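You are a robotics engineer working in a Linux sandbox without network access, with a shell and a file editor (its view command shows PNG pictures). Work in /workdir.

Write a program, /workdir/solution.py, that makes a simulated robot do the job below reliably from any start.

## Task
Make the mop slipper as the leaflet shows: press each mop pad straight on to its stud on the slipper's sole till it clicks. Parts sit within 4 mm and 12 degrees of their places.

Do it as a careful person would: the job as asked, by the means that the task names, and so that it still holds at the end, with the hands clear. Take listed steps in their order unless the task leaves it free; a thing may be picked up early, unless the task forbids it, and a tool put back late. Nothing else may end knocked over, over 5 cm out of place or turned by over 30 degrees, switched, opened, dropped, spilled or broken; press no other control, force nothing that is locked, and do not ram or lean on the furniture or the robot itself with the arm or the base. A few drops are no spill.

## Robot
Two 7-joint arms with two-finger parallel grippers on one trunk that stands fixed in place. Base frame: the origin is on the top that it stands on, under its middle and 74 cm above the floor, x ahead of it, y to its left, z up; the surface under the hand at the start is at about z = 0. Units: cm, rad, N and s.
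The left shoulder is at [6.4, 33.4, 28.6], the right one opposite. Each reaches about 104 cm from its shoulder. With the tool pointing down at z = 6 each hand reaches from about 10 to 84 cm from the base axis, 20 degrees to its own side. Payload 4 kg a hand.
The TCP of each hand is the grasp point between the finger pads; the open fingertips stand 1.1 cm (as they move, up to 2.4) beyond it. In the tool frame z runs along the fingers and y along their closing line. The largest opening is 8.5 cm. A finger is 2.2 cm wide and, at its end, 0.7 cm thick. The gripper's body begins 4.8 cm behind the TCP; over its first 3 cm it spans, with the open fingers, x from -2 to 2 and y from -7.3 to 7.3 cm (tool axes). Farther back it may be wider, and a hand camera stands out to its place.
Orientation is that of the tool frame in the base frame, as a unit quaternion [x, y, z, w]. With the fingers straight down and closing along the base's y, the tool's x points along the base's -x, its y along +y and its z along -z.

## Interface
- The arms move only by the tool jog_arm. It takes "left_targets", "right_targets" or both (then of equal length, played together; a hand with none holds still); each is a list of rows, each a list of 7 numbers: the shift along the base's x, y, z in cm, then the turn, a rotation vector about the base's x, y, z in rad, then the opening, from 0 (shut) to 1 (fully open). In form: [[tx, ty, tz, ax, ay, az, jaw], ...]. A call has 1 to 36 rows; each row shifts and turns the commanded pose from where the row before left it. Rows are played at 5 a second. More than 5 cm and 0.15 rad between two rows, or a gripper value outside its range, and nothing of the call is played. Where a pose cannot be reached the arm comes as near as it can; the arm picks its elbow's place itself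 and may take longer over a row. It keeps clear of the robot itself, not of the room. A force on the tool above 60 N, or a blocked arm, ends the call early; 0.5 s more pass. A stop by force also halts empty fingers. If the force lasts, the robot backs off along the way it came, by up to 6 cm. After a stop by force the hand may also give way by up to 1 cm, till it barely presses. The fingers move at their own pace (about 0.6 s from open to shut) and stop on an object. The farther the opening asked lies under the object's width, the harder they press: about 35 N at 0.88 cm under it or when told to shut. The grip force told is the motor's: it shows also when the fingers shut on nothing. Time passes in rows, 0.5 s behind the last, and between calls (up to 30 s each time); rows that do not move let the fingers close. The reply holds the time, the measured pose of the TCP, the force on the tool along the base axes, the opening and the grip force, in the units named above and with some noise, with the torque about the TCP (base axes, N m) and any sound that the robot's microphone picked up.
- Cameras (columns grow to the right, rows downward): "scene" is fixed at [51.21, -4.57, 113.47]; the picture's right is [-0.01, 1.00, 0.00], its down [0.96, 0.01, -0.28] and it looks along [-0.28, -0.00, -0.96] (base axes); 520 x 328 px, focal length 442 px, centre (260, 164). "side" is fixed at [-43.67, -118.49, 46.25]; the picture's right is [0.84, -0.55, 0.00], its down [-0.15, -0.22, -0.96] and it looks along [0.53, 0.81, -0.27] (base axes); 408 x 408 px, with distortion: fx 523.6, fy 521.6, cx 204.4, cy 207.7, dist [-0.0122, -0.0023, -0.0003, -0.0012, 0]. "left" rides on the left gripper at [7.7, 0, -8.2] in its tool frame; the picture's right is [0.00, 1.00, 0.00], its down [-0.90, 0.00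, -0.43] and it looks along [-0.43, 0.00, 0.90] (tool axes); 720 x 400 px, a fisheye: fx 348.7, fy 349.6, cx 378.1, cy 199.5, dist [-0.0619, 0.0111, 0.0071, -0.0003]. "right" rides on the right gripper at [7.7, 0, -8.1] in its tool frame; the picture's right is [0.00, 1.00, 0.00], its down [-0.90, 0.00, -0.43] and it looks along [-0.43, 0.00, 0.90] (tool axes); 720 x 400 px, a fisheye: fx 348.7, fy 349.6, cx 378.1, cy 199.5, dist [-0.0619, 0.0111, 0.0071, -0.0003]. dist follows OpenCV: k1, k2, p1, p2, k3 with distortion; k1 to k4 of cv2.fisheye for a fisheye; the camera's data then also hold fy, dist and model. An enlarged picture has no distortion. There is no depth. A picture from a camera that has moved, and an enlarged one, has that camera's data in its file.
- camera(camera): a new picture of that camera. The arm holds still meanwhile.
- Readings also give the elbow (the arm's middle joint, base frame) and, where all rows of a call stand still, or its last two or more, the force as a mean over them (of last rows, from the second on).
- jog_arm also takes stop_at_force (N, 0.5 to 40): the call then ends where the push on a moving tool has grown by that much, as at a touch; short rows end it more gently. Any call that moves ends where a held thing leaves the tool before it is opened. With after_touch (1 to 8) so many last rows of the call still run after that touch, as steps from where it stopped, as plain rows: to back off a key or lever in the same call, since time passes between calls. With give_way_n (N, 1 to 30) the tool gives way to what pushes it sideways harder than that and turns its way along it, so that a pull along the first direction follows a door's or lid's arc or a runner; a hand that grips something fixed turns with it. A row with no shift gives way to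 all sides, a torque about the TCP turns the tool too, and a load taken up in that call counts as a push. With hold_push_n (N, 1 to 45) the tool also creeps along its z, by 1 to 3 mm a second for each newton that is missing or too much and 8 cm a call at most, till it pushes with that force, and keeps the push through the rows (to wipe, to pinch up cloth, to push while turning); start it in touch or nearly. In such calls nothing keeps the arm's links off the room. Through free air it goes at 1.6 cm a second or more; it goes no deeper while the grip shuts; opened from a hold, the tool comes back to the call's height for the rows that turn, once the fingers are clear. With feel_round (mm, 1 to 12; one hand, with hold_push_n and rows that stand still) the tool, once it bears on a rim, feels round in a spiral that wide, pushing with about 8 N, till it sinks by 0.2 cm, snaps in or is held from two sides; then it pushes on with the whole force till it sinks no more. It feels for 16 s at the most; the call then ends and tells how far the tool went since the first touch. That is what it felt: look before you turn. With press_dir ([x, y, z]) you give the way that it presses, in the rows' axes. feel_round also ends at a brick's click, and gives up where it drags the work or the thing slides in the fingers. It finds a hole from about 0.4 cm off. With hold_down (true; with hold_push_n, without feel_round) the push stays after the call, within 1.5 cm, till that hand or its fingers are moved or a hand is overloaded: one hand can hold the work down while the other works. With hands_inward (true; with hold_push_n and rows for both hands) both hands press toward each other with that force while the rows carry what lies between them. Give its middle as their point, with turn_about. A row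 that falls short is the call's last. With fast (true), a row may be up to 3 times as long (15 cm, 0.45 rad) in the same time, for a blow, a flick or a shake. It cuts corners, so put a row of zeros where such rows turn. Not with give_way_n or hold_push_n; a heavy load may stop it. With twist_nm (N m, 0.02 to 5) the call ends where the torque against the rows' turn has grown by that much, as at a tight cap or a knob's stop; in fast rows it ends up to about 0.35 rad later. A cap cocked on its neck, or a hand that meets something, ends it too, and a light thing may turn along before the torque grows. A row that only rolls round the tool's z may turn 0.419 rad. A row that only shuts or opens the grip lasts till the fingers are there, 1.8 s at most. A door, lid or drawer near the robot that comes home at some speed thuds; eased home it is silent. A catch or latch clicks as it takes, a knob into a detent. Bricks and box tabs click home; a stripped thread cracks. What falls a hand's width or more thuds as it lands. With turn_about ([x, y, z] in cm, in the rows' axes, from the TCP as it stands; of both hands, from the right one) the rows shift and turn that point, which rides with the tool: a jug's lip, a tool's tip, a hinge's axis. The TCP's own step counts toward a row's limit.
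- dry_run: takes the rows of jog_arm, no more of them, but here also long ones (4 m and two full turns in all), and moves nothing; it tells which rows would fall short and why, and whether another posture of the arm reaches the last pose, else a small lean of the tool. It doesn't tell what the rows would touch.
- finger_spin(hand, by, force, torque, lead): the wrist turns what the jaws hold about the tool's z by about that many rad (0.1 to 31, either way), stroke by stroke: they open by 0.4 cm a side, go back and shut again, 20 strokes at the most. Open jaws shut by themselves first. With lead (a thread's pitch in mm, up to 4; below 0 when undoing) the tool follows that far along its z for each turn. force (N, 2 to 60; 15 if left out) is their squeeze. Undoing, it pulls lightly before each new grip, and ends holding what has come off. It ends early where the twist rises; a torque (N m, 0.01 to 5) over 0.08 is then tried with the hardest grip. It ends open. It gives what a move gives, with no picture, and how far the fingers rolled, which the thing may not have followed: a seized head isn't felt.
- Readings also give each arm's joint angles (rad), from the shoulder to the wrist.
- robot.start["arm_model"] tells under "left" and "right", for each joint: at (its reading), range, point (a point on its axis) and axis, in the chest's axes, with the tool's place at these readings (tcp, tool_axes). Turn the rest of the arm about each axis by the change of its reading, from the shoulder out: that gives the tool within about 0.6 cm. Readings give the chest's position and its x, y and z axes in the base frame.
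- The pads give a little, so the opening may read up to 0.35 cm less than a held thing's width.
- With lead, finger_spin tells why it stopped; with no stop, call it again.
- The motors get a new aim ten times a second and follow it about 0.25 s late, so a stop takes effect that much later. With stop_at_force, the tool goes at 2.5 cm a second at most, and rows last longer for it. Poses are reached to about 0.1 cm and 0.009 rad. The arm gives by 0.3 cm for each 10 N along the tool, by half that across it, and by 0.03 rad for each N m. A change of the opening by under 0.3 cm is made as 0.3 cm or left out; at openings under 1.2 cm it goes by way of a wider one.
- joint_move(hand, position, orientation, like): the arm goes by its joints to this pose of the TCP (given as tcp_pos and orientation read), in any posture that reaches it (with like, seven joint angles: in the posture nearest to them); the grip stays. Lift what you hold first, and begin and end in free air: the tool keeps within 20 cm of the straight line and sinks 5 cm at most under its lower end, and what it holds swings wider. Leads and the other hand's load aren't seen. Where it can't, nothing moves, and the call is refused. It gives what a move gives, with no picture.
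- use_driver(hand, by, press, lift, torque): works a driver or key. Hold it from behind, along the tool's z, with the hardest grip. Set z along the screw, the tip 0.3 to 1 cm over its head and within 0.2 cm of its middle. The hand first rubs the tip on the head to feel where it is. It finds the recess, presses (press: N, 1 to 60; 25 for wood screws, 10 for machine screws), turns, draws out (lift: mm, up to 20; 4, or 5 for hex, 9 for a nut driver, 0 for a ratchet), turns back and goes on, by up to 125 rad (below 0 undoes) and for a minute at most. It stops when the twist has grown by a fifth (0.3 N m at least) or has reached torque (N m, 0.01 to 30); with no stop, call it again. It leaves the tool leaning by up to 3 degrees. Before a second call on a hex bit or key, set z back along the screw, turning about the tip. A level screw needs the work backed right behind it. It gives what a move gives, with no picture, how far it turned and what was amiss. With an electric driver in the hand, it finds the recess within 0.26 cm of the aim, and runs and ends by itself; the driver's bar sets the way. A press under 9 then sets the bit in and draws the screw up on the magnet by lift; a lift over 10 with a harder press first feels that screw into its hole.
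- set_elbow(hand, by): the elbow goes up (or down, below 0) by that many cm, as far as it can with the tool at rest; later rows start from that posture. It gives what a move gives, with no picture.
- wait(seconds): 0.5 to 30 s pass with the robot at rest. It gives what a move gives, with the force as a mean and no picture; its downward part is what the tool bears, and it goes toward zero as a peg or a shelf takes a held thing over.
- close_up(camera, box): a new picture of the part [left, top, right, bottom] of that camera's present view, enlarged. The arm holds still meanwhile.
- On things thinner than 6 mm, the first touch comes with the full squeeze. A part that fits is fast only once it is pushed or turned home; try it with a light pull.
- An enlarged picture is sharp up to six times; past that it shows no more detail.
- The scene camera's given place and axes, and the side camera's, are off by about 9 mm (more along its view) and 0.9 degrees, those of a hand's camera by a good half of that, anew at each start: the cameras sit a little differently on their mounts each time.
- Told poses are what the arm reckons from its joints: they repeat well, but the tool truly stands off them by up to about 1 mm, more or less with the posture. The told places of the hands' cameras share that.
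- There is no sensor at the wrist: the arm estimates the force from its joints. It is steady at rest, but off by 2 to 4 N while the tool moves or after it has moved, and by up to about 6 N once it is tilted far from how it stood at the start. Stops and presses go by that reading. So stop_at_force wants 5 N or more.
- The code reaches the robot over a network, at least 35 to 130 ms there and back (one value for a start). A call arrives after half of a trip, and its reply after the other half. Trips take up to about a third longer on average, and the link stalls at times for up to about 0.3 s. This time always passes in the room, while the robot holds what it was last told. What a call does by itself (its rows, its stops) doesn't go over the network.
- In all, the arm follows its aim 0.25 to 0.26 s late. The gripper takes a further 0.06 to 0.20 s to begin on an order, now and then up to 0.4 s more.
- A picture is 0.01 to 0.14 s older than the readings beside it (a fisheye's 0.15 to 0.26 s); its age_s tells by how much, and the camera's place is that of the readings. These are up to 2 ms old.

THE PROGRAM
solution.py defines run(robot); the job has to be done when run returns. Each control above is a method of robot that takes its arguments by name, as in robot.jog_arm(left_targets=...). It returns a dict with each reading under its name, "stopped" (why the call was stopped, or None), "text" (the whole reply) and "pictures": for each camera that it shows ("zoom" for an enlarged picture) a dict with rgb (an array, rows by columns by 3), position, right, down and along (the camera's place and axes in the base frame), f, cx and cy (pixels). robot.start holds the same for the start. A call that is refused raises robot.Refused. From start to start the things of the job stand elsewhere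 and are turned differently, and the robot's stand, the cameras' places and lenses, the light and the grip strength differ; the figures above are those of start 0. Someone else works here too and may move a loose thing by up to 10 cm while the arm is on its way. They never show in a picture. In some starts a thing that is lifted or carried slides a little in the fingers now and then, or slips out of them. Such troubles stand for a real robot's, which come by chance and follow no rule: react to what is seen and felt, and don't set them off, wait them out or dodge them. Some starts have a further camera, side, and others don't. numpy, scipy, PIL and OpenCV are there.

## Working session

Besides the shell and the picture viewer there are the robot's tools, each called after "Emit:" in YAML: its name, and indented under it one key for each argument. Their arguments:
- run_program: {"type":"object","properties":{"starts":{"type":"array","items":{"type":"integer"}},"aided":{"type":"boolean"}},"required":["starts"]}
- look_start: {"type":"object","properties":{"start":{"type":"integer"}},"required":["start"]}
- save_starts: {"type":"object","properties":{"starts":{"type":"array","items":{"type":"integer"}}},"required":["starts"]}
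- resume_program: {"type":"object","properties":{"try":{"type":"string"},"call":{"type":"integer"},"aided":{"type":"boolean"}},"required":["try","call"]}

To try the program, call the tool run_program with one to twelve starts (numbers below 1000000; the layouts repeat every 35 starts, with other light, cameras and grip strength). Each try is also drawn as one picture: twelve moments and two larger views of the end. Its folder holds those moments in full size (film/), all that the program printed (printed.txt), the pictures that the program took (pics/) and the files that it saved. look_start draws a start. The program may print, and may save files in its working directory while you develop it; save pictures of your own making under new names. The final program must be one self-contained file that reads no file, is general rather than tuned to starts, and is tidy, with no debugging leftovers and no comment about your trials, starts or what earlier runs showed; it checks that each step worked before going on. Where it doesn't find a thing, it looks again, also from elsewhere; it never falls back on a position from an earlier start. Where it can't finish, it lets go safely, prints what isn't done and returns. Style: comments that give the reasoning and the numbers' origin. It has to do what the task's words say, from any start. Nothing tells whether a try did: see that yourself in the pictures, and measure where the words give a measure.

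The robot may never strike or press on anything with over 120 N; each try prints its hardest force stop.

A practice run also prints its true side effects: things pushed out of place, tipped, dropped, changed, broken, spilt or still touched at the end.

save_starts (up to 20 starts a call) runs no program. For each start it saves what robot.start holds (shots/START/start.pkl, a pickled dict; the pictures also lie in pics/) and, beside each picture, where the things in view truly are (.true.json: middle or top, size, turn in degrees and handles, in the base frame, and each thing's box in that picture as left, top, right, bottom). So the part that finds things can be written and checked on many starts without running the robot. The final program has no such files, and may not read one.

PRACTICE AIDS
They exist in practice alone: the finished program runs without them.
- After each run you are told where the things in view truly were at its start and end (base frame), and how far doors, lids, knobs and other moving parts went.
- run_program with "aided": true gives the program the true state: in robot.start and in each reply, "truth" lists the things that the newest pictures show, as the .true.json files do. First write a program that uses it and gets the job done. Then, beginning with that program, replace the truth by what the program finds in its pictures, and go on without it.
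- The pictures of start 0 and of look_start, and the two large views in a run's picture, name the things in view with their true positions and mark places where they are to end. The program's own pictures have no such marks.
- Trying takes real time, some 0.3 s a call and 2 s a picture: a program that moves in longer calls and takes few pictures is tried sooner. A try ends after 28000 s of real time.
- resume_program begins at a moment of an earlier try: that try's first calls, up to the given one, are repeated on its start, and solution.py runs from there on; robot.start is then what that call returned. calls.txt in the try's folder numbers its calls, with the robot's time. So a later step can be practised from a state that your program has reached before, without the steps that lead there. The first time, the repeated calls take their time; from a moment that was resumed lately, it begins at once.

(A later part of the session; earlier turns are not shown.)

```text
joi r 66.0 [55.5, 1.05, 21.77] F [1.1, -0.1, 0.3] w 8.53 0.1 
jog r 67.0 [55.48, 1.02, 21.75] F [0.8, -1.2, 0.9] w 8.53 0.1 
close_up {'camera': 'right', 'box': [178, 0, 578, 400]} 
joi r 70.0 [49.74, -43.42, 36.63] F [2.8, 3.3, -2.5] w 8.53 0.0 
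joi r 73.2 [11.92, -68.04, 46.02] F [2.1, 0.7, -1.6] w 8.53 0.0

start 118: the program ran to its end; ended at 74 s after 45 calls; force stops 0; side effects: none; picture: runs/011_start118/film.png
truly, at the start (base frame, cm): teal heel mop pad middle [21.0, -16.4, 1.3], turned 40.0 degrees; red long mop pad middle [5.9, 10.6, 1.3], turned 14.0 degrees; teal square mop pad middle [68.4, 16.8, 1.3], turned -20.0 degrees; red square mop pad middle [79.8, -6.8, 1.3], turned -121.0 degrees; teal square mop pad middle [38.0, 14.7, 1.3], turned -169.0 degrees; teal square mop pad middle [52.2, -11.4, 1.3], turned 148.0 degrees; red square mop pad middle [72.2, 4.3, 1.3], turned -148.0 degrees; red toe mop pad middle [39.6, -10.1, 1.3], turned 105.0 degrees; studded slipper middle [41.3, 2.0, 4.9], turned 4.0 degrees; leaflet middle [52.9, 31.9, 13.3], turned 4.0 degrees
truly, at the end (base frame, cm): teal heel mop pad middle [21.0, -16.4, 1.3], turned 40.0 degrees; red long mop pad middle [5.9, 10.6, 1.3], turned 14.0 degrees; teal square mop pad middle [68.4, 16.8, 1.3], turned -20.0 degrees; red square mop pad middle [-9.5, 4.0, 1.3], turned 137.0 degrees; red square mop pad middle [79.8, -6.8, 1.3], turned -121.0 degrees; teal square mop pad middle [38.0, 14.7, 1.3], turned -169.0 degrees; teal square mop pad middle [52.2, -11.4, 1.3], turned 148.0 degrees; red square mop pad middle [72.2, 4.3, 1.3], turned -148.0 degrees; red toe mop pad middle [39.6, -10.1, 1.3], turned 105.0 degrees
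1] F [-0.2, 0.7, -2.0] w 8.53 0.1 
joi l 4.8 [40.87, 50.27, 44.33] F [-2.9, -2.9, -0.6] w 8.53 0.1 
joi l 7.1 [11.95, 67.99, 46.05] F [-0.4, 0.6, 0.1] w 8.53 0.1 
joi r 10.5 [11.95, -68.0, 46.0] F [-0.4, 1.9, -1.0] w 8.53 0.0 
close_up {'camera': 'scene', 'box': [0, 0, 328, 328]} 
close_up {'camera': 'scene', 'box': [192, 0, 520, 328]} 
joi l 13.6 [42.41, 41.62, 42.66] F [-1.3, -1.0, 3.0] w 8.53 0.1 
joi l 16.0 [29.21, 1.95, 41.61] F [-1.3, -0.3, 0.4] w 8.53 0.0 
jog l 17.0 [29.25, 2.0, 41.62] F [-1.4, -0.2, 0.4] w 8.53 0.1 
close_up {'camera': 'left', 'box': [264, 86, 491, 313]} 
camera {'camera': 'left'} 
joi l 21.4 [41.35, 0.34, 43.7] F [-1.3, -0.3, -1.3] w 8.53 0.0 
jog l 22.4 [41.32, 0.34, 43.7] F [-1.4, -0.4, -1.2] w 8.53 0.1 
close_up {'camera': 'left', 'box': [264, 86, 491, 313]} 
camera {'camera': 'left'} 
joi l 29.0 [51.75, 8.06, 41.6] F [-0.6, 0.7, 0.3] w 8.53 0.0 
jog l 30.0 [51.74, 8.06, 41.61] F [-0.7, 0.8, 0.3] w 8.53 0.0 
close_up {'camera': 'left', 'box': [264, 86, 491, 313]} 
camera {'camera': 'left'} 
joi l 33.4 [43.9, 1.96, 21.81] F [-1.2, -1.8, 1.7] w 8.53 0.0 
jog l 34.4 [43.93, 1.98, 21.78] F [-1.5, -1.4, 1.6] w 8.53 0.0 
close_up {'camera': 'left', 'box': [178, 0, 578, 400]} 
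joi l 37.0 [52.46, 21.6, 29.0] F [0.7, -1.2, 0.1] w 8.53 0.0 
joi l 39.4 [41.68, 56.05, 38.31] F [0.1, -1.1, -0.7] w 8.53 0.0 
joi l 42.5 [12.04, 68.03, 45.94] F [-3.2, -1.0, -0.6] w 8.53 0.1 
joi r 45.5 [42.47, -36.54, 52.12] F [0.5, 1.4, -1.6] w 8.53 0.1 
joi r 48.3 [30.95, 7.98, 41.68] F [-0.5, 0.3, -0.9] w 8.53 0.1 
jog r 50.0 [30.83, 8.07, 41.62] F [0.4, -1.0, 0.1] w 8.53 0.1 
close_up {'camera': 'right', 'box': [264, 86, 491, 313]} 
camera {'camera': 'right'} 
joi r 54.7 [42.15, 3.48, 43.69] F [-2.3, -1.3, -0.1] w 8.53 0.0 
jog r 55.7 [42.17, 3.47, 43.68] F [-2.2, -1.3, -0.1] w 8.53 0.0 
close_up {'camera': 'right', 'box': [264, 86, 491, 313]} 
camera {'camera': 'right'} 
joi r 61.9 [51.75, -4.05, 41.68] F [-0.3, 0.8, -0.2] w 8.53 0.1 
jog r 63.0 [51.75, -4.03, 41.66] F [-0.3, 0.7, -0.3] w 8.53 0.0 
close_up {'camera': 'right', 'box': [264, 86, 491, 313]} 
camera {'camera': 'right'} 
joi r 66.2 [43.93, 1.98, 21.73] F [0.2, 0.1, -0.9] w 8.53 0.1 
jog r 67.3 [43.94, 2.0, 21.77] F [0.4, 0.2, -0.8] w 8.53 0.0 
close_up {'camera': 'right', 'box': [178, 0, 578, 400]} 
joi r 69.5 [55.08, -22.58, 30.5] F [-0.5, -1.3, -1.6] w 8.53 0.0 
joi r 72.0 [42.23, -56.86, 39.46] F [1.5, 3.4, -1.1] w 8.53 0.0 
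joi r 74.3 [11.94, -67.98, 45.97] F [0.4, 1.9, -1.8] w 8.53 0.1

start 122: the program ran to its end; ended at 87 s after 47 calls; force stops 0; side effects: none; picture: runs/011_start122/film.png
truly, at the start (base frame, cm): teal heel mop pad middle [19.4, 67.9, 1.3], turned -116.0 degrees; red long mop pad middle [48.8, 91.6, 1.3], turned -116.0 degrees; teal square mop pad middle [40.2, 15.4, 1.3], turned -14.0 degrees; red square mop pad middle [20.0, 41.6, 1.3], turned -82.0 degrees; red square mop pad middle [33.3, 19.6, 1.3], turned -177.0 degrees; teal square mop pad middle [28.6, 67.6, 1.3], turned -129.0 degrees; teal square mop pad middle [18.8, 16.1, 1.3], turned -1.0 degrees; red square mop pad middle [27.0, 1.6, 1.3], turned 162.0 degrees; red toe mop pad middle [42.6, 1.1, 1.3], turned -44.0 degrees; studded slipper middle [34.8, 45.9, 4.9], turned -96.0 degrees; dark denim patch middle [30.7, -18.6, 1.9], turned -74.0 degrees; grey denim patch middle [41.6, -20.0, 1.9], turned -116.0 degrees; leaflet middle [59.8, 54.3, 13.3], turned -79.0 degrees; grey denim patch middle [20.0, -16.8, 1.9], turned -108.0 degrees
truly, at the end (base frame, cm): teal heel mop pad middle [19.4, 67.9, 1.3], turned -116.0 degrees; red long mop pad middle [48.8, 91.6, 1.3], turned -116.0 degrees; teal square mop pad middle [40.2, 15.4, 1.3], turned -14.0 degrees; red square mop pad middle [20.0, 41.6, 1.3], turned -82.0 degrees; red square mop pad middle [33.3, 19.6, 1.3], turned -177.0 degrees; teal square mop pad middle [28.6, 67.6, 1.3], turned -129.0 degrees; teal square mop pad middle [18.8, 16.1, 1.3], turned -1.0 degrees; red square mop pad middle [27.0, 1.6, 1.3], turned 162.0 degrees; red toe mop pad middle [42.6, 1.1, 1.3], turned -44.0 degrees
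79, 56.36, 41.67] F [-2.1, 0.2, -0.2] w 8.51 0.1 
jog l 20.3 [40.78, 56.34, 41.69] F [-2.2, 0.6, -0.2] w 8.51 0.1 
close_up {'camera': 'left', 'box': [264, 86, 491, 313]} 
camera {'camera': 'left'} 
joi l 24.2 [45.31, 39.84, 41.6] F [-1.6, 1.5, 1.6] w 8.51 0.1 
jog l 25.1 [45.3, 39.86, 41.62] F [-2.0, 1.5, 1.5] w 8.51 0.0 
close_up {'camera': 'left', 'box': [264, 86, 491, 313]} 
camera {'camera': 'left'} 
joi l 28.4 [37.44, 45.9, 21.77] F [-0.5, 1.8, 2.1] w 8.51 0.0 
jog l 29.4 [37.44, 45.9, 21.77] F [-0.7, 1.7, 2.2] w 8.51 0.0 
close_up {'camera': 'left', 'box': [178, 0, 578, 400]} 
joi l 35.6 [12.0, 67.98, 46.04] F [-1.8, 0.3, -0.4] w 8.51 0.0 
joi r 39.0 [-15.79, -62.27, 78.21] F [-0.6, -0.9, -0.6] w 8.51 0.0 
joi r 45.6 [-2.84, -13.15, 106.13] F [-0.3, -0.2, 0.6] w 8.51 0.1 
joint_move REFUSED it found no way there; nothing moved {'hand': 'right', 'position': [14.580852213044178, 23.623217217397922, 92.35925955538218], 'like': [-2.197898445346747, -1.073789811682693, 0.8182461821844924, 0.3118670911633334, -0.1685604940847693, 1.1611855931435764, 2.291071664017388], 'orientation': [0.1920120964449342, -0.30702750297949966, -0.6360244041997908, 0.6814238214909248]}
joi r 49.4 [-0.97, 0.32, 101.94] F [-0.1, 1.3, 0.6] w 8.51 0.1 
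joi r 52.9 [14.49, 23.61, 92.35] F [-0.8, 1.7, 0.8] w 8.51 0.1 
joi r 54.8 [-5.74, 23.23, 65.53] F [-0.9, 1.5, 0.3] w 8.51 0.0 
joi r 57.4 [5.51, 16.35, 37.38] F [-1.0, -0.1, 0.9] w 8.51 0.0 
joi r 59.4 [24.06, 27.33, 36.64] F [-0.6, 0.6, 1.5] w 8.51 0.0 
jog r 61.1 [24.14, 27.37, 36.55] F [-0.1, -0.2, 1.7] w 8.51 0.1 
close_up {'camera': 'right', 'box': [264, 86, 491, 313]} 
camera {'camera': 'right'} 
joi r 68.5 [34.84, 37.04, 42.59] F [0.4, 1.5, 0.2] w 8.51 0.1 
jog r 69.5 [34.81, 37.04, 42.6] F [0.5, 1.6, 0.1] w 8.51 0.0 
close_up {'camera': 'right', 'box': [264, 86, 491, 313]} 
camera {'camera': 'right'} 
no posture [array([45.26158688, 39.86      , 41.638     ])]
joi r 72.3 [34.81, 40.49, 20.84] F [0.5, 1.8, 1.7] w 8.51 0.2 
jog r 73.3 [34.78, 40.51, 20.87] F [0.5, 1.9, 1.8] w 8.51 0.0 
close_up {'camera': 'right', 'box': [178, 0, 578, 400]} 
joi r 75.4 [43.15, 29.99, 28.63] F [-0.2, 1.9, 2.1] w 8.51 0.1 
joi r 78.2 [4.17, 12.05, 101.04] F [0.7, 2.5, 1.1] w 8.51 0.1 
joi r 79.7 [-12.36, -8.01, 107.08] F [0.2, 2.9, 2.6] w 8.51 0.2 
joi r 81.8 [-38.58, -18.51, 86.82] F [-0.5, 2.6, 1.4] w 8.51 0.2 
joi r 83.9 [-42.32, -49.01, 66.74] F [-0.4, 0.3, 1.5] w 8.51 0.1 
joi r 87.1 [12.0, -68.0, 46.05] F [-1.1, -0.7, 0.2] w 8.51 0.0

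start 137: the program ran to its end; ended at 74 s after 43 calls; force stops 0; side effects: none; picture: runs/011_start137/film.png
truly, at the start (base frame, cm): teal heel mop pad middle [31.1, 25.5, 1.3], turned 176.0 degrees; red long mop pad middle [25.8, 42.7, 1.3], turned -110.0 degrees; teal square mop pad middle [24.8, -25.7, 1.3], turned 100.0 degrees; red square mop pad middle [41.3, 4.6, 1.3], turned 133.0 degrees; red square mop pad middle [10.7, -12.0, 1.3], turned 4.0 degrees; teal square mop pad middle [15.6, 35.4, 1.3], turned -38.0 degrees; teal square mop pad middle [28.9, -42.7, 1.3], turned -175.0 degrees; red square mop pad middle [38.1, -20.3, 1.3], turned -106.0 degrees; red toe mop pad middle [42.0, -12.3, 1.3], turned 66.0 degrees; leaflet middle [59.6, -4.2, 13.3], turned -95.0 degrees; studded slipper middle [29.4, -0.1, 4.9], turned -95.0 degrees
truly, at the end (base frame, cm): teal heel mop pad middle [31.1, 25.5, 1.3], turned 176.0 degrees; red long mop pad middle [25.8, 42.7, 1.3], turned -110.0 degrees; teal square mop pad middle [24.8, -25.7, 1.3], turned 100.0 degrees; red square mop pad middle [41.3, 4.6, 1.3], turned 133.0 degrees; red square mop pad middle [10.7, -12.0, 1.3], turned 4.0 degrees; teal square mop pad middle [15.6, 35.4, 1.3], turned -38.0 degrees; teal square mop pad middle [28.9, -42.7, 1.3], turned -175.0 degrees; red square mop pad middle [38.1, -20.3, 1.3], turned -106.0 degrees; red toe mop pad middle [42.0, -12.3, 1.3], turned 66.0 degrees
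m can: row 4 (row 4: joint 6 at its end (1 is at the shoulder); short by 0.7 cm and 0.017 rad)']
jog r 2.6 [33.46, -31.44, 44.01] F [-3.3, -0.8, 0.5] w 8.52 0.0 
joi l 5.4 [50.47, 49.88, 46.77] F [0.7, -0.4, 0.5] w 8.52 0.1 
joi l 8.0 [11.95, 67.95, 45.97] F [-1.7, 0.6, -0.3] w 8.52 0.1 
joi r 11.7 [11.98, -67.98, 46.04] F [-0.3, 1.5, 1.8] w 8.52 0.0 
close_up {'camera': 'scene', 'box': [0, 0, 328, 328]} 
close_up {'camera': 'scene', 'box': [192, 0, 520, 328]} 
joi l 14.7 [38.18, 38.64, 44.02] F [-0.8, 1.7, -0.5] w 8.52 0.1 
joi l 18.1 [18.97, 5.92, 41.6] F [-0.5, 1.1, -0.8] w 8.52 0.1 
jog l 19.1 [18.97, 5.92, 41.6] F [-0.6, 1.2, -0.8] w 8.52 0.0 
close_up {'camera': 'left', 'box': [264, 86, 491, 313]} 
camera {'camera': 'left'} 
joi l 25.0 [23.37, -10.6, 41.64] F [1.2, 0.2, 0.6] w 8.52 0.0 
jog l 26.0 [23.38, -10.59, 41.63] F [1.1, 0.1, 0.8] w 8.52 0.0 
close_up {'camera': 'left', 'box': [264, 86, 491, 313]} 
camera {'camera': 'left'} 
joi l 30.1 [39.85, -6.14, 41.63] F [0.4, 1.7, 0.1] w 8.52 0.0 
jog l 31.0 [39.84, -6.15, 41.64] F [0.4, 1.7, -0.1] w 8.52 0.0 
close_up {'camera': 'left', 'box': [264, 86, 491, 313]} 
camera {'camera': 'left'} 
joi l 34.5 [31.67, -1.39, 21.72] F [-1.3, 0.0, -0.8] w 8.52 0.0 
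jog l 35.4 [31.68, -1.39, 21.72] F [-1.3, 0.1, -0.8] w 8.52 0.0 
close_up {'camera': 'left', 'box': [178, 0, 578, 400]} 
joi l 38.3 [47.86, 22.1, 32.37] F [-0.2, 1.2, -1.6] w 8.52 0.0 
joi l 43.1 [12.01, 68.03, 45.98] F [-0.6, 0.6, -0.2] w 8.52 0.2 
joi r 45.6 [40.16, -33.87, 50.08] F [-0.5, -0.8, 2.8] w 8.52 0.2 
joi r 48.5 [18.94, 5.94, 41.64] F [-1.6, 1.0, 1.7] w 8.52 0.1 
jog r 50.2 [18.94, 5.94, 41.65] F [-1.6, 1.0, 1.8] w 8.52 0.0 
close_up {'camera': 'right', 'box': [264, 86, 491, 313]} 
camera {'camera': 'right'} 
joi r 54.3 [23.33, -10.61, 41.63] F [-2.3, 0.7, -0.1] w 8.52 0.3 
jog r 55.2 [23.35, -10.6, 41.65] F [-2.2, 0.7, -0.1] w 8.52 0.0 
close_up {'camera': 'right', 'box': [264, 86, 491, 313]} 
camera {'camera': 'right'} 
joi r 62.7 [30.22, 1.36, 43.73] F [-2.5, 1.2, 1.0] w 8.52 0.1 
jog r 63.7 [30.22, 1.36, 43.73] F [-2.5, 1.1, 1.0] w 8.52 0.1 
close_up {'camera': 'right', 'box': [264, 86, 491, 313]} 
camera {'camera': 'right'} 
joi r 66.5 [31.69, 1.22, 21.77] F [-1.5, -0.5, 2.4] w 8.52 0.0 
jog r 67.4 [31.67, 1.23, 21.81] F [-1.2, -0.5, 2.2] w 8.52 0.1 
close_up {'camera': 'right', 'box': [178, 0, 578, 400]} 
joi r 70.9 [42.56, -35.59, 44.8] F [-1.2, -1.0, 2.7] w 8.52 0.1 
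joi r 74.3 [11.95, -68.05, 46.02] F [0.0, -0.3, 2.6] w 8.52 0.0

start 139: the program ran to its end; ended at 70 s after 44 calls; force stops 0; side effects: none; picture: runs/011_start139/film.png
truly, at the start (base frame, cm): teal heel mop pad middle [1.2, 22.3, 1.3], turned -11.0 degrees; red long mop pad middle [-8.8, 16.8, 1.3], turned 61.0 degrees; teal square mop pad middle [65.9, -21.2, 1.3], turned 173.0 degrees; red square mop pad middle [12.4, 16.6, 1.3], turned -6.0 degrees; red square mop pad middle [58.9, -43.0, 1.3], turned -153.0 degrees; teal square mop pad middle [2.3, -10.9, 1.3], turned 45.0 degrees; teal square mop pad middle [55.5, -21.5, 1.3], turned 126.0 degrees; red square mop pad middle [53.4, -33.8, 1.3], turned 63.0 degrees; red toe mop pad middle [49.7, -11.5, 1.3], turned -100.0 degrees; leaflet middle [50.1, 13.6, 13.3], turned -44.0 degrees; studded slipper middle [28.5, -8.9, 4.9], turned -45.0 degrees
truly, at the end (base frame, cm): teal heel mop pad middle [1.2, 22.3, 1.3], turned -11.0 degrees; red long mop pad middle [-8.8, 16.8, 1.3], turned 61.0 degrees; teal square mop pad middle [65.9, -21.2, 1.3], turned 173.0 degrees; red square mop pad middle [12.4, 16.6, 1.3], turned -6.0 degrees; red square mop pad middle [58.9, -43.0, 1.3], turned -153.0 degrees; teal square mop pad middle [2.3, -10.9, 1.3], turned 45.0 degrees; teal square mop pad middle [55.5, -21.5, 1.3], turned 126.0 degrees; red square mop pad middle [53.4, -33.8, 1.3], turned 63.0 degrees; red toe mop pad middle [49.7, -11.5, 1.3], turned -100.0 degrees
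] w 8.52 0.1 
jog r 3.0 [37.06, -27.26, 44.01] F [-0.1, 0.3, -0.8] w 8.52 0.1 
joi l 6.0 [47.98, 50.38, 45.85] F [0.0, -0.2, -0.3] w 8.52 0.1 
joi l 8.5 [11.96, 67.91, 46.0] F [0.0, -0.8, 1.0] w 8.52 0.1 
joi r 12.5 [11.91, -67.97, 46.05] F [-0.6, 0.4, -0.9] w 8.52 0.0 
close_up {'camera': 'scene', 'box': [0, 0, 328, 328]} 
close_up {'camera': 'scene', 'box': [192, 0, 520, 328]} 
joi l 16.8 [43.07, 35.34, 40.95] F [-0.6, 0.8, 0.1] w 8.52 0.1 
joi l 19.9 [17.99, -2.87, 41.67] F [-2.2, -0.7, -0.7] w 8.52 0.1 
jog l 20.9 [18.07, -2.83, 41.67] F [-2.6, -0.9, -0.7] w 8.52 0.0 
close_up {'camera': 'left', 'box': [264, 86, 491, 313]} 
camera {'camera': 'left'} 
joi l 25.2 [27.65, -10.38, 43.77] F [-2.6, -1.9, 0.1] w 8.52 0.0 
jog l 26.2 [27.65, -10.36, 43.76] F [-2.6, -1.9, 0.3] w 8.52 0.1 
close_up {'camera': 'left', 'box': [264, 86, 491, 313]} 
camera {'camera': 'left'} 
joi l 31.9 [29.96, -9.69, 43.77] F [-1.1, -0.1, 0.6] w 8.52 0.0 
jog l 32.9 [29.97, -9.69, 43.75] F [-0.8, 0.0, 0.9] w 8.52 0.0 
close_up {'camera': 'left', 'box': [264, 86, 491, 313]} 
camera {'camera': 'left'} 
joi l 34.9 [30.72, -10.18, 21.73] F [-0.5, -0.6, 1.0] w 8.52 0.1 
jog l 35.9 [30.71, -10.18, 21.78] F [-0.5, -0.4, 0.8] w 8.52 0.0 
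close_up {'camera': 'left', 'box': [178, 0, 578, 400]} 
joi l 38.4 [47.38, 6.4, 31.66] F [-1.9, 0.5, 1.0] w 8.52 0.1 
joi l 41.5 [45.11, 50.72, 38.83] F [-2.1, -1.1, 0.4] w 8.52 0.0 
joi l 43.9 [11.93, 67.9, 45.98] F [-0.6, -0.3, -1.0] w 8.52 0.0 
joi r 46.7 [39.58, -36.73, 44.72] F [-1.6, 0.4, -0.9] w 8.52 0.1 
joi r 49.3 [17.95, -2.85, 41.65] F [-0.4, 0.1, -0.4] w 8.52 0.0 
jog r 50.3 [18.01, -2.87, 41.66] F [-0.4, 0.1, -0.4] w 8.52 0.1 
close_up {'camera': 'right', 'box': [264, 86, 491, 313]} 
camera {'camera': 'right'} 
joi r 54.4 [34.49, 1.58, 41.56] F [-1.0, 0.8, -1.3] w 8.52 0.1 
jog r 55.4 [34.51, 1.58, 41.66] F [-0.8, 1.4, -1.2] w 8.52 0.1 
close_up {'camera': 'right', 'box': [264, 86, 491, 313]} 
camera {'camera': 'right'} 
joi r 59.6 [38.99, -14.94, 41.62] F [0.7, 0.9, -1.1] w 8.52 0.1 
jog r 60.6 [38.99, -14.92, 41.61] F [0.7, 1.0, -1.1] w 8.52 0.0 
close_up {'camera': 'right', 'box': [264, 86, 491, 313]} 
camera {'camera': 'right'} 
joi r 63.6 [30.71, -10.2, 21.74] F [0.4, 0.1, 0.1] w 8.52 0.0 
jog r 64.6 [30.74, -10.19, 21.77] F [0.4, 0.0, 0.1] w 8.52 0.0 
close_up {'camera': 'right', 'box': [178, 0, 578, 400]} 
joi r 67.4 [40.3, -41.53, 38.11] F [-0.4, -0.1, -0.4] w 8.52 0.0 
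joi r 70.4 [11.95, -68.01, 45.99] F [0.5, -0.6, -0.3] w 8.52 0.1

start 107: the program ran to its end; ended at 85 s after 46 calls; force stops 0; side effects: none; picture: runs/011_start107/film.png
truly, at the start (base frame, cm): teal heel mop pad middle [11.6, -20.5, 1.3], turned 12.0 degrees; red long mop pad middle [-12.7, 20.5, 1.3], turned 151.0 degrees; teal square mop pad middle [27.7, -44.0, 1.3], turned -11.0 degrees; red square mop pad middle [20.2, 12.4, 1.3], turned -169.0 degrees; red square mop pad middle [54.2, -8.5, 1.3], turned 45.0 degrees; teal square mop pad middle [-0.8, -10.0, 1.3], turned 113.0 degrees; teal square mop pad middle [46.7, -25.9, 1.3], turned -152.0 degrees; red square mop pad middle [39.2, -6.9, 1.3], turned 147.0 degrees; red toe mop pad middle [52.2, -33.2, 1.3], turned -56.0 degrees; grey denim patch middle [63.7, -58.3, 1.9], turned -56.0 degrees; studded slipper middle [23.0, -8.3, 4.9], turned -44.0 degrees; leaflet middle [35.1, 20.2, 13.3], turned -42.0 degrees; dark denim patch middle [71.7, -50.9, 1.9], turned -22.0 degrees; cream denim patch middle [72.6, -66.5, 1.9], turned -53.0 degrees
truly, at the end (base frame, cm): teal heel mop pad middle [11.6, -20.5, 1.3], turned 12.0 degrees; red long mop pad middle [-12.7, 20.5, 1.3], turned 151.0 degrees; teal square mop pad middle [27.7, -44.0, 1.3], turned -11.0 degrees; red square mop pad middle [20.2, 12.4, 1.3], turned -169.0 degrees; red square mop pad middle [54.2, -8.5, 1.3], turned 45.0 degrees; teal square mop pad middle [-0.8, -10.0, 1.3], turned 113.0 degrees; teal square mop pad middle [46.7, -25.9, 1.3], turned -152.0 degrees; red square mop pad middle [39.2, -6.9, 1.3], turned 147.0 degrees; red toe mop pad middle [52.2, -33.2, 1.3], turned -56.0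 degrees
 [0.9, 0.0, 0.1] w 8.51 0.0 
joi l 9.8 [12.01, 68.0, 46.02] F [-0.3, -0.5, -0.2] w 8.51 0.0 
joi r 12.8 [12.02, -68.11, 46.03] F [1.2, 0.9, -1.1] w 8.51 0.1 
close_up {'camera': 'scene', 'box': [0, 0, 328, 328]} 
close_up {'camera': 'scene', 'box': [192, 0, 520, 328]} 
joi l 16.8 [-24.95, 40.06, 43.41] F [-0.8, 0.7, 0.9] w 8.51 0.0 
joi l 20.4 [1.79, 11.96, 48.43] F [0.9, 0.9, 1.2] w 8.51 0.0 
joi l 22.8 [12.61, -2.25, 41.64] F [0.3, -0.8, 0.4] w 8.51 0.1 
jog l 23.8 [12.58, -2.22, 41.65] F [0.3, -0.9, 0.5] w 8.51 0.1 
close_up {'camera': 'left', 'box': [264, 86, 491, 313]} 
camera {'camera': 'left'} 
joi l 28.6 [22.19, -9.76, 43.67] F [-0.3, -0.1, 0.1] w 8.51 0.1 
jog l 29.6 [22.17, -9.76, 43.68] F [-0.3, -0.1, 0.2] w 8.51 0.0 
close_up {'camera': 'left', 'box': [264, 86, 491, 313]} 
camera {'camera': 'left'} 
joi l 35.0 [33.54, -14.38, 41.67] F [1.5, 0.4, 2.8] w 8.51 0.0 
jog l 36.0 [33.55, -14.37, 41.63] F [1.4, 0.4, 2.9] w 8.51 0.1 
close_up {'camera': 'left', 'box': [264, 86, 491, 313]} 
camera {'camera': 'left'} 
joi l 39.5 [24.32, -10.55, 21.74] F [1.3, -1.4, 0.3] w 8.51 0.0 
jog l 40.4 [24.33, -10.56, 21.74] F [1.5, -1.4, 0.2] w 8.51 0.1 
close_up {'camera': 'left', 'box': [178, 0, 578, 400]} 
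joi l 44.6 [6.52, -15.21, 82.8] F [-0.1, 2.3, 2.0] w 8.51 0.1 
joi l 46.9 [-15.15, 4.43, 108.9] F [-0.1, 3.0, 1.4] w 8.51 0.0 
joi l 51.3 [-33.23, 57.11, 76.17] F [1.3, 1.0, -0.9] w 8.51 0.0 
joi l 55.7 [12.04, 67.94, 46.0] F [1.1, 0.2, 0.6] w 8.51 0.0 
joi r 58.8 [32.11, -45.09, 43.92] F [1.7, -2.1, -0.8] w 8.51 0.0 
joi r 61.1 [22.93, -20.44, 41.65] F [0.6, -0.8, 0.1] w 8.51 0.0 
jog r 62.0 [22.97, -20.45, 41.65] F [0.5, -0.9, 0.1] w 8.51 0.0 
close_up {'camera': 'right', 'box': [264, 86, 491, 313]} 
camera {'camera': 'right'} 
joi r 67.2 [35.09, -8.32, 41.61] F [-2.1, -1.3, 0.1] w 8.51 0.1 
jog r 68.1 [35.08, -8.34, 41.63] F [-2.1, -1.2, 0.0] w 8.51 0.1 
close_up {'camera': 'right', 'box': [264, 86, 491, 313]} 
camera {'camera': 'right'} 
joi r 71.9 [23.0, 3.74, 41.66] F [1.2, -1.3, -0.5] w 8.51 0.1 
jog r 72.9 [23.02, 3.72, 41.66] F [1.2, -1.2, -0.5] w 8.51 0.0 
close_up {'camera': 'right', 'box': [264, 86, 491, 313]} 
camera {'camera': 'right'} 
joi r 76.2 [22.99, -5.74, 21.76] F [2.0, 2.6, -0.6] w 8.51 0.1 
jog r 77.2 [22.99, -5.72, 21.76] F [1.9, 2.6, -0.7] w 8.51 0.0 
close_up {'camera': 'right', 'box': [178, 0, 578, 400]} 
joi r 81.6 [41.1, -41.73, 31.71] F [0.7, 1.0, -0.4] w 8.51 0.1 
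joi r 85.1 [11.95, -68.03, 45.97] F [0.6, -0.1, 0.5] w 8.51 0.1

start 126: the program ran to its end; ended at 70 s after 45 calls; force stops 0; side effects: none; picture: runs/011_start126/film.png
truly, at the start (base frame, cm): teal heel mop pad middle [21.5, -14.1, 1.3], turned -137.0 degrees; red long mop pad middle [11.5, -18.8, 1.3], turned 5.0 degrees; teal square mop pad middle [71.6, 2.9, 1.3], turned 89.0 degrees; red square mop pad middle [20.9, 9.9, 1.3], turned 99.0 degrees; red square mop pad middle [69.1, 10.2, 1.3], turned -104.0 degrees; teal square mop pad middle [34.8, 13.0, 1.3], turned -132.0 degrees; teal square mop pad middle [56.5, -21.0, 1.3], turned 178.0 degrees; red square mop pad middle [68.3, -8.0, 1.3], turned 162.0 degrees; red toe mop pad middle [85.8, 17.6, 1.3], turned 56.0 degrees; leaflet middle [44.2, 30.1, 13.3], turned 4.0 degrees; studded slipper middle [43.9, 0.2, 4.9], turned 0.0 degrees
truly, at the end (base frame, cm): teal heel mop pad middle [21.5, -14.1, 1.3], turned -137.0 degrees; red long mop pad middle [11.5, -18.8, 1.3], turned 5.0 degrees; teal square mop pad middle [71.6, 2.9, 1.3], turned 89.0 degrees; red square mop pad middle [20.9, 9.9, 1.3], turned 99.0 degrees; red square mop pad middle [69.1, 10.2, 1.3], turned -104.0 degrees; teal square mop pad middle [34.8, 13.0, 1.3], turned -132.0 degrees; teal square mop pad middle [56.5, -21.0, 1.3], turned 178.0 degrees; red square mop pad middle [68.3, -8.0, 1.3], turned 162.0 degrees; red toe mop pad middle [85.8, 17.6, 1.3], turned 56.0 degrees
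 43.95] F [0.5, -1.2, -1.1] w 8.51 0.0 
joi l 4.9 [40.63, 50.34, 44.32] F [1.7, -1.7, 0.1] w 8.51 0.1 
joi l 7.1 [11.94, 68.03, 45.97] F [0.2, -1.2, 0.8] w 8.51 0.1 
joi r 9.6 [39.78, -50.41, 43.25] F [0.1, -0.9, 1.3] w 8.51 0.0 
joi r 12.1 [11.99, -67.99, 46.02] F [-0.4, -0.4, -0.3] w 8.51 0.1 
close_up {'camera': 'scene', 'box': [0, 0, 328, 328]} 
close_up {'camera': 'scene', 'box': [192, 0, 520, 328]} 
joi l 15.4 [41.43, 44.37, 42.61] F [1.0, 0.4, 1.1] w 8.51 0.1 
joi l 17.9 [33.4, 6.17, 41.59] F [1.4, 0.0, -0.7] w 8.51 0.0 
jog l 18.9 [33.42, 6.2, 41.61] F [1.6, 0.1, -0.6] w 8.51 0.0 
close_up {'camera': 'left', 'box': [264, 86, 491, 313]} 
camera {'camera': 'left'} 
joi l 24.5 [37.78, -10.27, 41.65] F [0.3, 0.0, 0.1] w 8.51 0.1 
jog l 25.5 [37.8, -10.24, 41.67] F [0.3, 0.0, 0.1] w 8.51 0.1 
close_up {'camera': 'left', 'box': [264, 86, 491, 313]} 
camera {'camera': 'left'} 
joi l 29.8 [45.37, -0.62, 43.72] F [-0.1, -0.9, 0.1] w 8.51 0.1 
jog l 30.8 [45.37, -0.64, 43.69] F [-0.2, -0.7, 0.1] w 8.51 0.1 
close_up {'camera': 'left', 'box': [264, 86, 491, 313]} 
camera {'camera': 'left'} 
joi l 33.0 [46.15, -1.08, 21.75] F [0.4, -1.2, 0.8] w 8.51 0.1 
jog l 34.0 [46.15, -1.11, 21.79] F [0.5, -1.2, 0.9] w 8.51 0.1 
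close_up {'camera': 'left', 'box': [178, 0, 578, 400]} 
joi l 37.1 [46.38, 39.58, 45.17] F [0.5, -1.4, 0.2] w 8.51 0.1 
joi l 40.4 [11.98, 68.0, 45.94] F [-0.6, -0.3, 0.2] w 8.51 0.0 
joi r 43.2 [41.52, -44.24, 42.81] F [0.0, -0.4, 1.1] w 8.51 0.0 
joi r 45.9 [33.36, -5.84, 41.61] F [-0.2, -1.6, 0.7] w 8.51 0.1 
jog r 46.9 [33.47, -5.88, 41.62] F [-0.6, -1.4, 0.2] w 8.51 0.2 
close_up {'camera': 'right', 'box': [264, 86, 491, 313]} 
camera {'camera': 'right'} 
joi r 52.3 [37.87, 10.7, 41.68] F [1.2, -1.5, 0.2] w 8.51 0.1 
jog r 53.3 [37.9, 10.68, 41.65] F [1.1, -1.1, 0.3] w 8.51 0.0 
close_up {'camera': 'right', 'box': [264, 86, 491, 313]} 
camera {'camera': 'right'} 
joi r 58.1 [45.39, 1.05, 43.77] F [0.0, -1.1, 0.7] w 8.51 0.0 
jog r 59.1 [45.39, 1.06, 43.75] F [0.0, -1.0, 0.7] w 8.51 0.1 
close_up {'camera': 'right', 'box': [264, 86, 491, 313]} 
camera {'camera': 'right'} 
joi r 61.3 [46.2, 1.48, 21.74] F [0.0, -1.0, 1.0] w 8.51 0.1 
jog r 62.3 [46.19, 1.52, 21.79] F [0.0, -1.2, 1.1] w 8.51 0.0 
close_up {'camera': 'right', 'box': [178, 0, 578, 400]} 
joi r 64.4 [57.0, -17.92, 28.35] F [0.5, -1.0, 0.0] w 8.51 0.1 
joi r 67.5 [44.44, -56.45, 38.72] F [-0.4, -0.4, 0.8] w 8.51 0.1 
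joi r 70.3 [11.93, -68.02, 45.95] F [-0.5, -0.7, 0.2] w 8.51 0.0

start 134: the program ran to its end; ended at 67 s after 43 calls; force stops 0; side effects: none; picture: runs/011_start134/film.png
truly, at the start (base frame, cm): teal heel mop pad middle [30.8, -19.8, 1.3], turned 169.0 degrees; red long mop pad middle [8.2, 17.7, 1.3], turned -6.0 degrees; teal square mop pad middle [87.8, -5.3, 1.3], turned -29.0 degrees; red square mop pad middle [29.8, 13.7, 1.3], turned -147.0 degrees; red square mop pad middle [68.5, -19.5, 1.3], turned -13.0 degrees; teal square mop pad middle [21.3, 1.8, 1.3], turned 146.0 degrees; teal square mop pad middle [69.9, -8.9, 1.3], turned -92.0 degrees; red square mop pad middle [65.6, 14.5, 1.3], turned 100.0 degrees; red toe mop pad middle [51.1, 14.0, 1.3], turned 104.0 degrees; leaflet middle [46.8, 30.8, 13.3], turned 4.0 degrees; studded slipper middle [48.4, -0.1, 4.9], turned 4.0 degrees
truly, at the end (base frame, cm): teal heel mop pad middle [30.8, -19.8, 1.3], turned 169.0 degrees; red long mop pad middle [8.2, 17.7, 1.3], turned -6.0 degrees; teal square mop pad middle [87.8, -5.3, 1.3], turned -29.0 degrees; red square mop pad middle [29.8, 13.7, 1.3], turned -147.0 degrees; red square mop pad middle [68.5, -19.5, 1.3], turned -13.0 degrees; teal square mop pad middle [21.3, 1.8, 1.3], turned 146.0 degrees; teal square mop pad middle [69.9, -8.9, 1.3], turned -92.0 degrees; red square mop pad middle [65.6, 14.5, 1.3], turned 100.0 degrees; red toe mop pad middle [51.1, 14.0, 1.3], turned 104.0 degrees
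jog l 1.5 [43.63, 14.55, 44.04] F [-0.3, 0.9, -2.4] w 8.51 0.0 
jog r 2.8 [48.18, -25.11, 44.04] F [0.9, 1.9, 0.2] w 8.51 0.1 
joi l 4.9 [40.84, 50.24, 44.3] F [-0.7, 0.2, 0.0] w 8.51 0.0 
joi l 7.2 [11.96, 68.02, 46.04] F [0.1, 0.3, -0.4] w 8.51 0.1 
joi r 10.8 [11.95, -68.03, 45.99] F [1.1, 1.3, 0.8] w 8.51 0.1 
close_up {'camera': 'scene', 'box': [0, 0, 328, 328]} 
close_up {'camera': 'scene', 'box': [192, 0, 520, 328]} 
joi l 13.8 [42.81, 45.84, 42.47] F [0.1, 0.5, -1.2] w 8.51 0.0 
joi l 16.2 [37.93, 5.87, 41.58] F [-0.7, -0.3, -1.5] w 8.51 0.1 
jog l 17.1 [37.94, 5.95, 41.61] F [-0.1, 0.8, -0.4] w 8.51 0.1 
close_up {'camera': 'left', 'box': [264, 86, 491, 313]} 
camera {'camera': 'left'} 
joi l 23.0 [48.44, -1.79, 43.71] F [0.0, 1.3, -0.9] w 8.51 0.2 
jog l 23.9 [48.44, -1.76, 43.74] F [-0.2, 0.9, -1.0] w 8.51 0.0 
close_up {'camera': 'left', 'box': [264, 86, 491, 313]} 
camera {'camera': 'left'} 
joi l 29.2 [50.08, -0.14, 43.74] F [-0.1, -0.4, -1.5] w 8.51 0.1 
jog l 30.1 [50.09, -0.15, 43.73] F [0.0, -0.4, -1.5] w 8.51 0.0 
close_up {'camera': 'left', 'box': [264, 86, 491, 313]} 
camera {'camera': 'left'} 
joi l 32.1 [51.0, -0.06, 21.75] F [-0.1, 0.8, -0.1] w 8.51 0.1 
jog l 33.0 [51.0, -0.07, 21.79] F [-0.3, 0.7, -0.1] w 8.51 0.0 
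close_up {'camera': 'left', 'box': [178, 0, 578, 400]} 
joi l 36.1 [52.76, 48.56, 40.19] F [-0.6, 0.3, -1.4] w 8.51 0.0 
joi l 38.9 [11.95, 68.01, 46.02] F [-0.6, 0.1, -0.3] w 8.51 0.2 
joi r 41.6 [42.61, -45.87, 42.23] F [-0.2, 1.0, 0.7] w 8.51 0.1 
joi r 44.2 [37.89, -6.14, 41.6] F [0.1, -0.6, 0.9] w 8.51 0.2 
jog r 45.2 [37.92, -6.17, 41.59] F [0.0, -0.7, 0.9] w 8.51 0.0 
close_up {'camera': 'right', 'box': [264, 86, 491, 313]} 
camera {'camera': 'right'} 
joi r 50.6 [48.38, 1.61, 43.68] F [-0.5, -1.2, -0.9] w 8.51 0.0 
jog r 51.5 [48.37, 1.59, 43.69] F [-0.7, -1.0, -1.0] w 8.51 0.1 
close_up {'camera': 'right', 'box': [264, 86, 491, 313]} 
camera {'camera': 'right'} 
joi r 56.6 [50.04, -0.11, 43.71] F [1.1, 0.7, 0.3] w 8.51 0.1 
jog r 57.6 [50.05, -0.12, 43.7] F [1.1, 0.4, 0.1] w 8.51 0.0 
close_up {'camera': 'right', 'box': [264, 86, 491, 313]} 
camera {'camera': 'right'} 
joi r 59.6 [50.96, -0.08, 21.75] F [0.5, 0.1, -0.6] w 8.51 0.0 
jog r 60.5 [50.97, -0.08, 21.8] F [0.7, 0.0, -0.7] w 8.51 0.1 
close_up {'camera': 'right', 'box': [178, 0, 578, 400]} 
joi r 63.6 [50.07, -49.61, 36.29] F [-0.7, 0.8, -0.2] w 8.51 0.1 
joi r 66.5 [12.0, -67.95, 46.0] F [-1.0, -0.4, -0.2] w 8.51 0.1

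start 125: the program ran to its end; ended at 80 s after 47 calls; force stops 0; side effects: none; picture: runs/011_start125/film.png
truly, at the start (base frame, cm): teal heel mop pad middle [25.1, 20.8, 1.3], turned -15.0 degrees; red long mop pad middle [35.2, 10.5, 1.3], turned -80.0 degrees; teal square mop pad middle [38.8, -66.1, 1.3], turned 161.0 degrees; red square mop pad middle [17.3, -4.1, 1.3], turned 65.0 degrees; red square mop pad middle [36.6, -50.3, 1.3], turned -26.0 degrees; teal square mop pad middle [11.3, 3.4, 1.3], turned 148.0 degrees; teal square mop pad middle [10.7, -61.8, 1.3], turned 29.0 degrees; red square mop pad middle [15.9, -47.3, 1.3], turned -116.0 degrees; red toe mop pad middle [42.1, -41.8, 1.3], turned -85.0 degrees; studded slipper middle [31.1, -20.0, 4.9], turned -88.0 degrees; leaflet middle [58.7, -11.9, 13.3], turned -81.0 degrees; dark denim patch middle [36.5, -84.5, 1.9], turned -66.0 degrees; grey denim patch middle [47.5, -84.3, 1.9], turned -107.0 degrees; grey denim patch middle [25.7, -84.3, 1.9], turned -100.0 degrees
truly, at the end (base frame, cm): teal heel mop pad middle [25.1, 20.8, 1.3], turned -15.0 degrees; red long mop pad middle [35.2, 10.5, 1.3], turned -80.0 degrees; teal square mop pad middle [38.8, -66.1, 1.3], turned 161.0 degrees; red square mop pad middle [17.3, -4.1, 1.3], turned 65.0 degrees; red square mop pad middle [36.6, -50.3, 1.3], turned -26.0 degrees; teal square mop pad middle [11.3, 3.4, 1.3], turned 148.0 degrees; teal square mop pad middle [10.7, -61.8, 1.3], turned 29.0 degrees; red square mop pad middle [15.9, -47.3, 1.3], turned -116.0 degrees; red toe mop pad middle [42.1, -41.8, 1.3], turned -85.0 degrees
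 0.0 
joi r 10.1 [11.88, -67.94, 45.99] F [0.6, 0.5, 0.0] w 8.53 0.2 
close_up {'camera': 'scene', 'box': [0, 0, 328, 328]} 
close_up {'camera': 'scene', 'box': [192, 0, 520, 328]} 
joi l 13.6 [-23.71, 33.59, 47.77] F [0.4, 1.1, -1.6] w 8.53 0.0 
joi l 17.0 [12.1, 12.63, 51.3] F [-1.4, -1.4, -1.0] w 8.53 0.1 
joi l 19.7 [20.63, -13.96, 41.6] F [0.3, 0.8, -0.4] w 8.53 0.1 
jog l 20.6 [20.62, -13.96, 41.65] F [0.7, 0.1, -0.4] w 8.53 0.0 
close_up {'camera': 'left', 'box': [264, 86, 491, 313]} 
camera {'camera': 'left'} 
joi l 25.5 [30.22, -21.51, 43.65] F [-0.3, 0.2, -1.4] w 8.53 0.1 
jog l 26.5 [30.21, -21.5, 43.67] F [0.1, 0.2, -1.5] w 8.53 0.1 
close_up {'camera': 'left', 'box': [264, 86, 491, 313]} 
camera {'camera': 'left'} 
joi l 32.4 [32.55, -20.84, 43.73] F [0.2, -0.1, 0.4] w 8.53 0.0 
jog l 33.4 [32.55, -20.84, 43.72] F [0.0, -0.2, 0.7] w 8.53 0.0 
close_up {'camera': 'left', 'box': [264, 86, 491, 313]} 
camera {'camera': 'left'} 
joi l 35.4 [33.32, -21.34, 21.78] F [-0.5, 0.1, -1.4] w 8.53 0.1 
jog l 36.4 [33.33, -21.33, 21.78] F [-0.5, -0.1, -1.5] w 8.53 0.1 
close_up {'camera': 'left', 'box': [178, 0, 578, 400]} 
joi l 37.9 [33.43, -21.49, 21.8] F [-0.1, -0.8, -0.7] w 8.53 0.1 
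joi l 41.5 [26.94, -22.86, 95.27] F [1.1, -1.3, -2.3] w 8.53 0.0 
joi l 43.8 [13.45, -8.32, 112.09] F [1.7, -2.2, -3.0] w 8.53 0.1 
joi l 46.7 [-48.14, 13.2, 81.93] F [2.4, 0.0, -1.5] w 8.53 0.0 
joi l 50.7 [-38.64, 62.02, 55.92] F [1.7, 0.1, -1.5] w 8.53 0.2 
joi l 53.9 [12.04, 67.94, 46.0] F [-0.4, 0.1, 0.0] w 8.53 0.2 
joi r 56.9 [31.1, -32.02, 41.65] F [-0.1, -0.8, -0.1] w 8.53 0.0 
jog r 57.9 [31.13, -32.07, 41.65] F [-0.1, -0.9, -0.1] w 8.53 0.3 
close_up {'camera': 'right', 'box': [264, 86, 491, 313]} 
camera {'camera': 'right'} 
joi r 62.2 [43.21, -20.04, 41.59] F [-0.2, -1.8, 0.6] w 8.53 0.2 
jog r 63.2 [43.21, -20.01, 41.57] F [-0.1, -1.4, 0.4] w 8.53 0.1 
close_up {'camera': 'right', 'box': [264, 86, 491, 313]} 
camera {'camera': 'right'} 
joi r 66.9 [31.13, -7.92, 41.61] F [-0.1, 0.4, 0.3] w 8.53 0.0 
jog r 67.9 [31.14, -7.92, 41.61] F [-0.1, 0.5, 0.3] w 8.53 0.1 
close_up {'camera': 'right', 'box': [264, 86, 491, 313]} 
camera {'camera': 'right'} 
joi r 71.1 [32.38, -17.8, 21.73] F [-0.2, 0.6, -0.4] w 8.53 0.0 
jog r 72.1 [32.4, -17.77, 21.74] F [-0.2, 0.8, -0.5] w 8.53 0.0 
close_up {'camera': 'right', 'box': [178, 0, 578, 400]} 
joi r 75.9 [37.05, -49.65, 31.42] F [-0.7, -1.1, -0.8] w 8.53 0.1 
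joi r 79.6 [11.99, -67.98, 46.0] F [0.0, -0.6, 0.2] w 8.53 0.0

start 117: the program ran to its end; ended at 72 s after 43 calls; force stops 0; side effects: none; picture: runs/011_start117/film.png
truly, at the start (base frame, cm): teal heel mop pad middle [40.1, 41.3, 1.3], turned 110.0 degrees; red long mop pad middle [30.6, 50.6, 1.3], turned -159.0 degrees; teal square mop pad middle [25.4, -18.9, 1.3], turned -140.0 degrees; red square mop pad middle [44.7, 12.1, 1.3], turned -147.0 degrees; red square mop pad middle [41.0, -27.6, 1.3], turned 145.0 degrees; teal square mop pad middle [38.5, 31.5, 1.3], turned -17.0 degrees; teal square mop pad middle [32.2, -34.3, 1.3], turned -167.0 degrees; red square mop pad middle [11.7, -25.9, 1.3], turned -176.0 degrees; red toe mop pad middle [53.3, -23.1, 1.3], turned 64.0 degrees; studded slipper middle [32.5, 3.6, 4.9], turned -92.0 degrees; leaflet middle [64.3, 7.8, 13.3], turned -91.0 degrees
truly, at the end (base frame, cm): teal heel mop pad middle [40.1, 41.3, 1.3], turned 110.0 degrees; red long mop pad middle [30.6, 50.6, 1.3], turned -159.0 degrees; teal square mop pad middle [25.4, -18.9, 1.3], turned -140.0 degrees; red square mop pad middle [44.7, 12.1, 1.3], turned -147.0 degrees; red square mop pad middle [41.0, -27.6, 1.3], turned 145.0 degrees; teal square mop pad middle [38.5, 31.5, 1.3], turned -17.0 degrees; teal square mop pad middle [32.2, -34.3, 1.3], turned -167.0 degrees; red square mop pad middle [11.7, -25.9, 1.3], turned -176.0 degrees; red toe mop pad middle [53.3, -23.1, 1.3], turned 64.0 degrees
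jog l 1.2 [45.67, 5.03, 44.05] F [1.8, -0.1, 0.3] w 8.53 0.0 
jog r 2.7 [36.71, -27.69, 43.99] F [-1.0, -1.4, -0.6] w 8.53 0.1 
joi l 5.3 [45.33, 48.25, 45.29] F [2.8, -1.9, 0.7] w 8.53 0.0 
joi l 8.2 [11.98, 68.03, 45.98] F [2.6, 1.2, -1.0] w 8.53 0.0 
joi r 12.3 [11.98, -67.95, 46.0] F [0.5, -0.9, -0.3] w 8.53 0.1 
close_up {'camera': 'scene', 'box': [0, 0, 328, 328]} 
close_up {'camera': 'scene', 'box': [192, 0, 520, 328]} 
joi l 15.4 [39.99, 38.39, 43.06] F [1.1, 1.7, -0.8] w 8.53 0.1 
joi l 18.1 [20.34, 3.57, 41.61] F [1.9, 0.9, -0.3] w 8.53 0.1 
jog l 19.1 [20.39, 3.59, 41.65] F [2.0, 0.7, -0.1] w 8.53 0.0 
close_up {'camera': 'left', 'box': [264, 86, 491, 313]} 
camera {'camera': 'left'} 
joi l 24.3 [32.51, -8.53, 41.63] F [1.0, 0.7, -1.1] w 8.53 0.0 
jog l 25.4 [32.5, -8.51, 41.66] F [0.8, 0.7, -1.0] w 8.53 0.1 
close_up {'camera': 'left', 'box': [264, 86, 491, 313]} 
camera {'camera': 'left'} 
joi l 29.9 [44.56, 3.64, 41.62] F [0.3, -1.6, 0.1] w 8.53 0.0 
jog l 30.9 [44.54, 3.61, 41.61] F [0.4, -1.8, 0.2] w 8.53 0.0 
close_up {'camera': 'left', 'box': [264, 86, 491, 313]} 
camera {'camera': 'left'} 
joi l 34.5 [35.08, 3.63, 21.72] F [1.6, -0.9, 0.6] w 8.53 0.2 
jog l 35.5 [35.12, 3.63, 21.75] F [1.8, -1.2, 0.6] w 8.53 0.0 
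close_up {'camera': 'left', 'box': [178, 0, 578, 400]} 
joi l 38.5 [44.57, 45.7, 33.84] F [0.5, -1.2, -1.1] w 8.53 0.2 
joi l 41.2 [11.96, 67.99, 46.01] F [1.4, 0.1, -0.6] w 8.53 0.1 
joi r 44.7 [40.64, -35.77, 49.02] F [-1.5, -1.5, 0.2] w 8.53 0.1 
joi r 47.4 [20.37, 3.56, 41.62] F [-0.5, -0.6, -1.0] w 8.53 0.1 
jog r 49.1 [20.34, 3.62, 41.63] F [-0.1, -1.2, -1.2] w 8.53 0.1 
close_up {'camera': 'right', 'box': [264, 86, 491, 313]} 
camera {'camera': 'right'} 
joi r 53.4 [32.49, 5.26, 43.7] F [-1.2, -0.2, -0.2] w 8.53 0.1 
jog r 54.4 [32.48, 5.25, 43.72] F [-1.3, -0.2, -0.5] w 8.53 0.0 
close_up {'camera': 'right', 'box': [264, 86, 491, 313]} 
camera {'camera': 'right'} 
joi r 60.5 [34.17, 3.62, 43.71] F [-0.5, -1.4, -0.9] w 8.53 0.1 
jog r 61.6 [34.18, 3.61, 43.7] F [-0.6, -1.5, -0.8] w 8.53 0.0 
close_up {'camera': 'right', 'box': [264, 86, 491, 313]} 
camera {'camera': 'right'} 
joi r 64.1 [35.19, 3.58, 21.77] F [-0.4, -0.9, 0.4] w 8.53 0.0 
jog r 65.1 [35.17, 3.59, 21.79] F [-0.4, -0.7, 0.3] w 8.53 0.0 
close_up {'camera': 'right', 'box': [178, 0, 578, 400]} 
joi r 68.9 [43.91, -35.81, 46.67] F [0.9, -0.9, -1.0] w 8.53 0.0 
joi r 72.4 [11.96, -68.05, 45.97] F [0.9, -0.2, 0.0] w 8.53 0.0
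```

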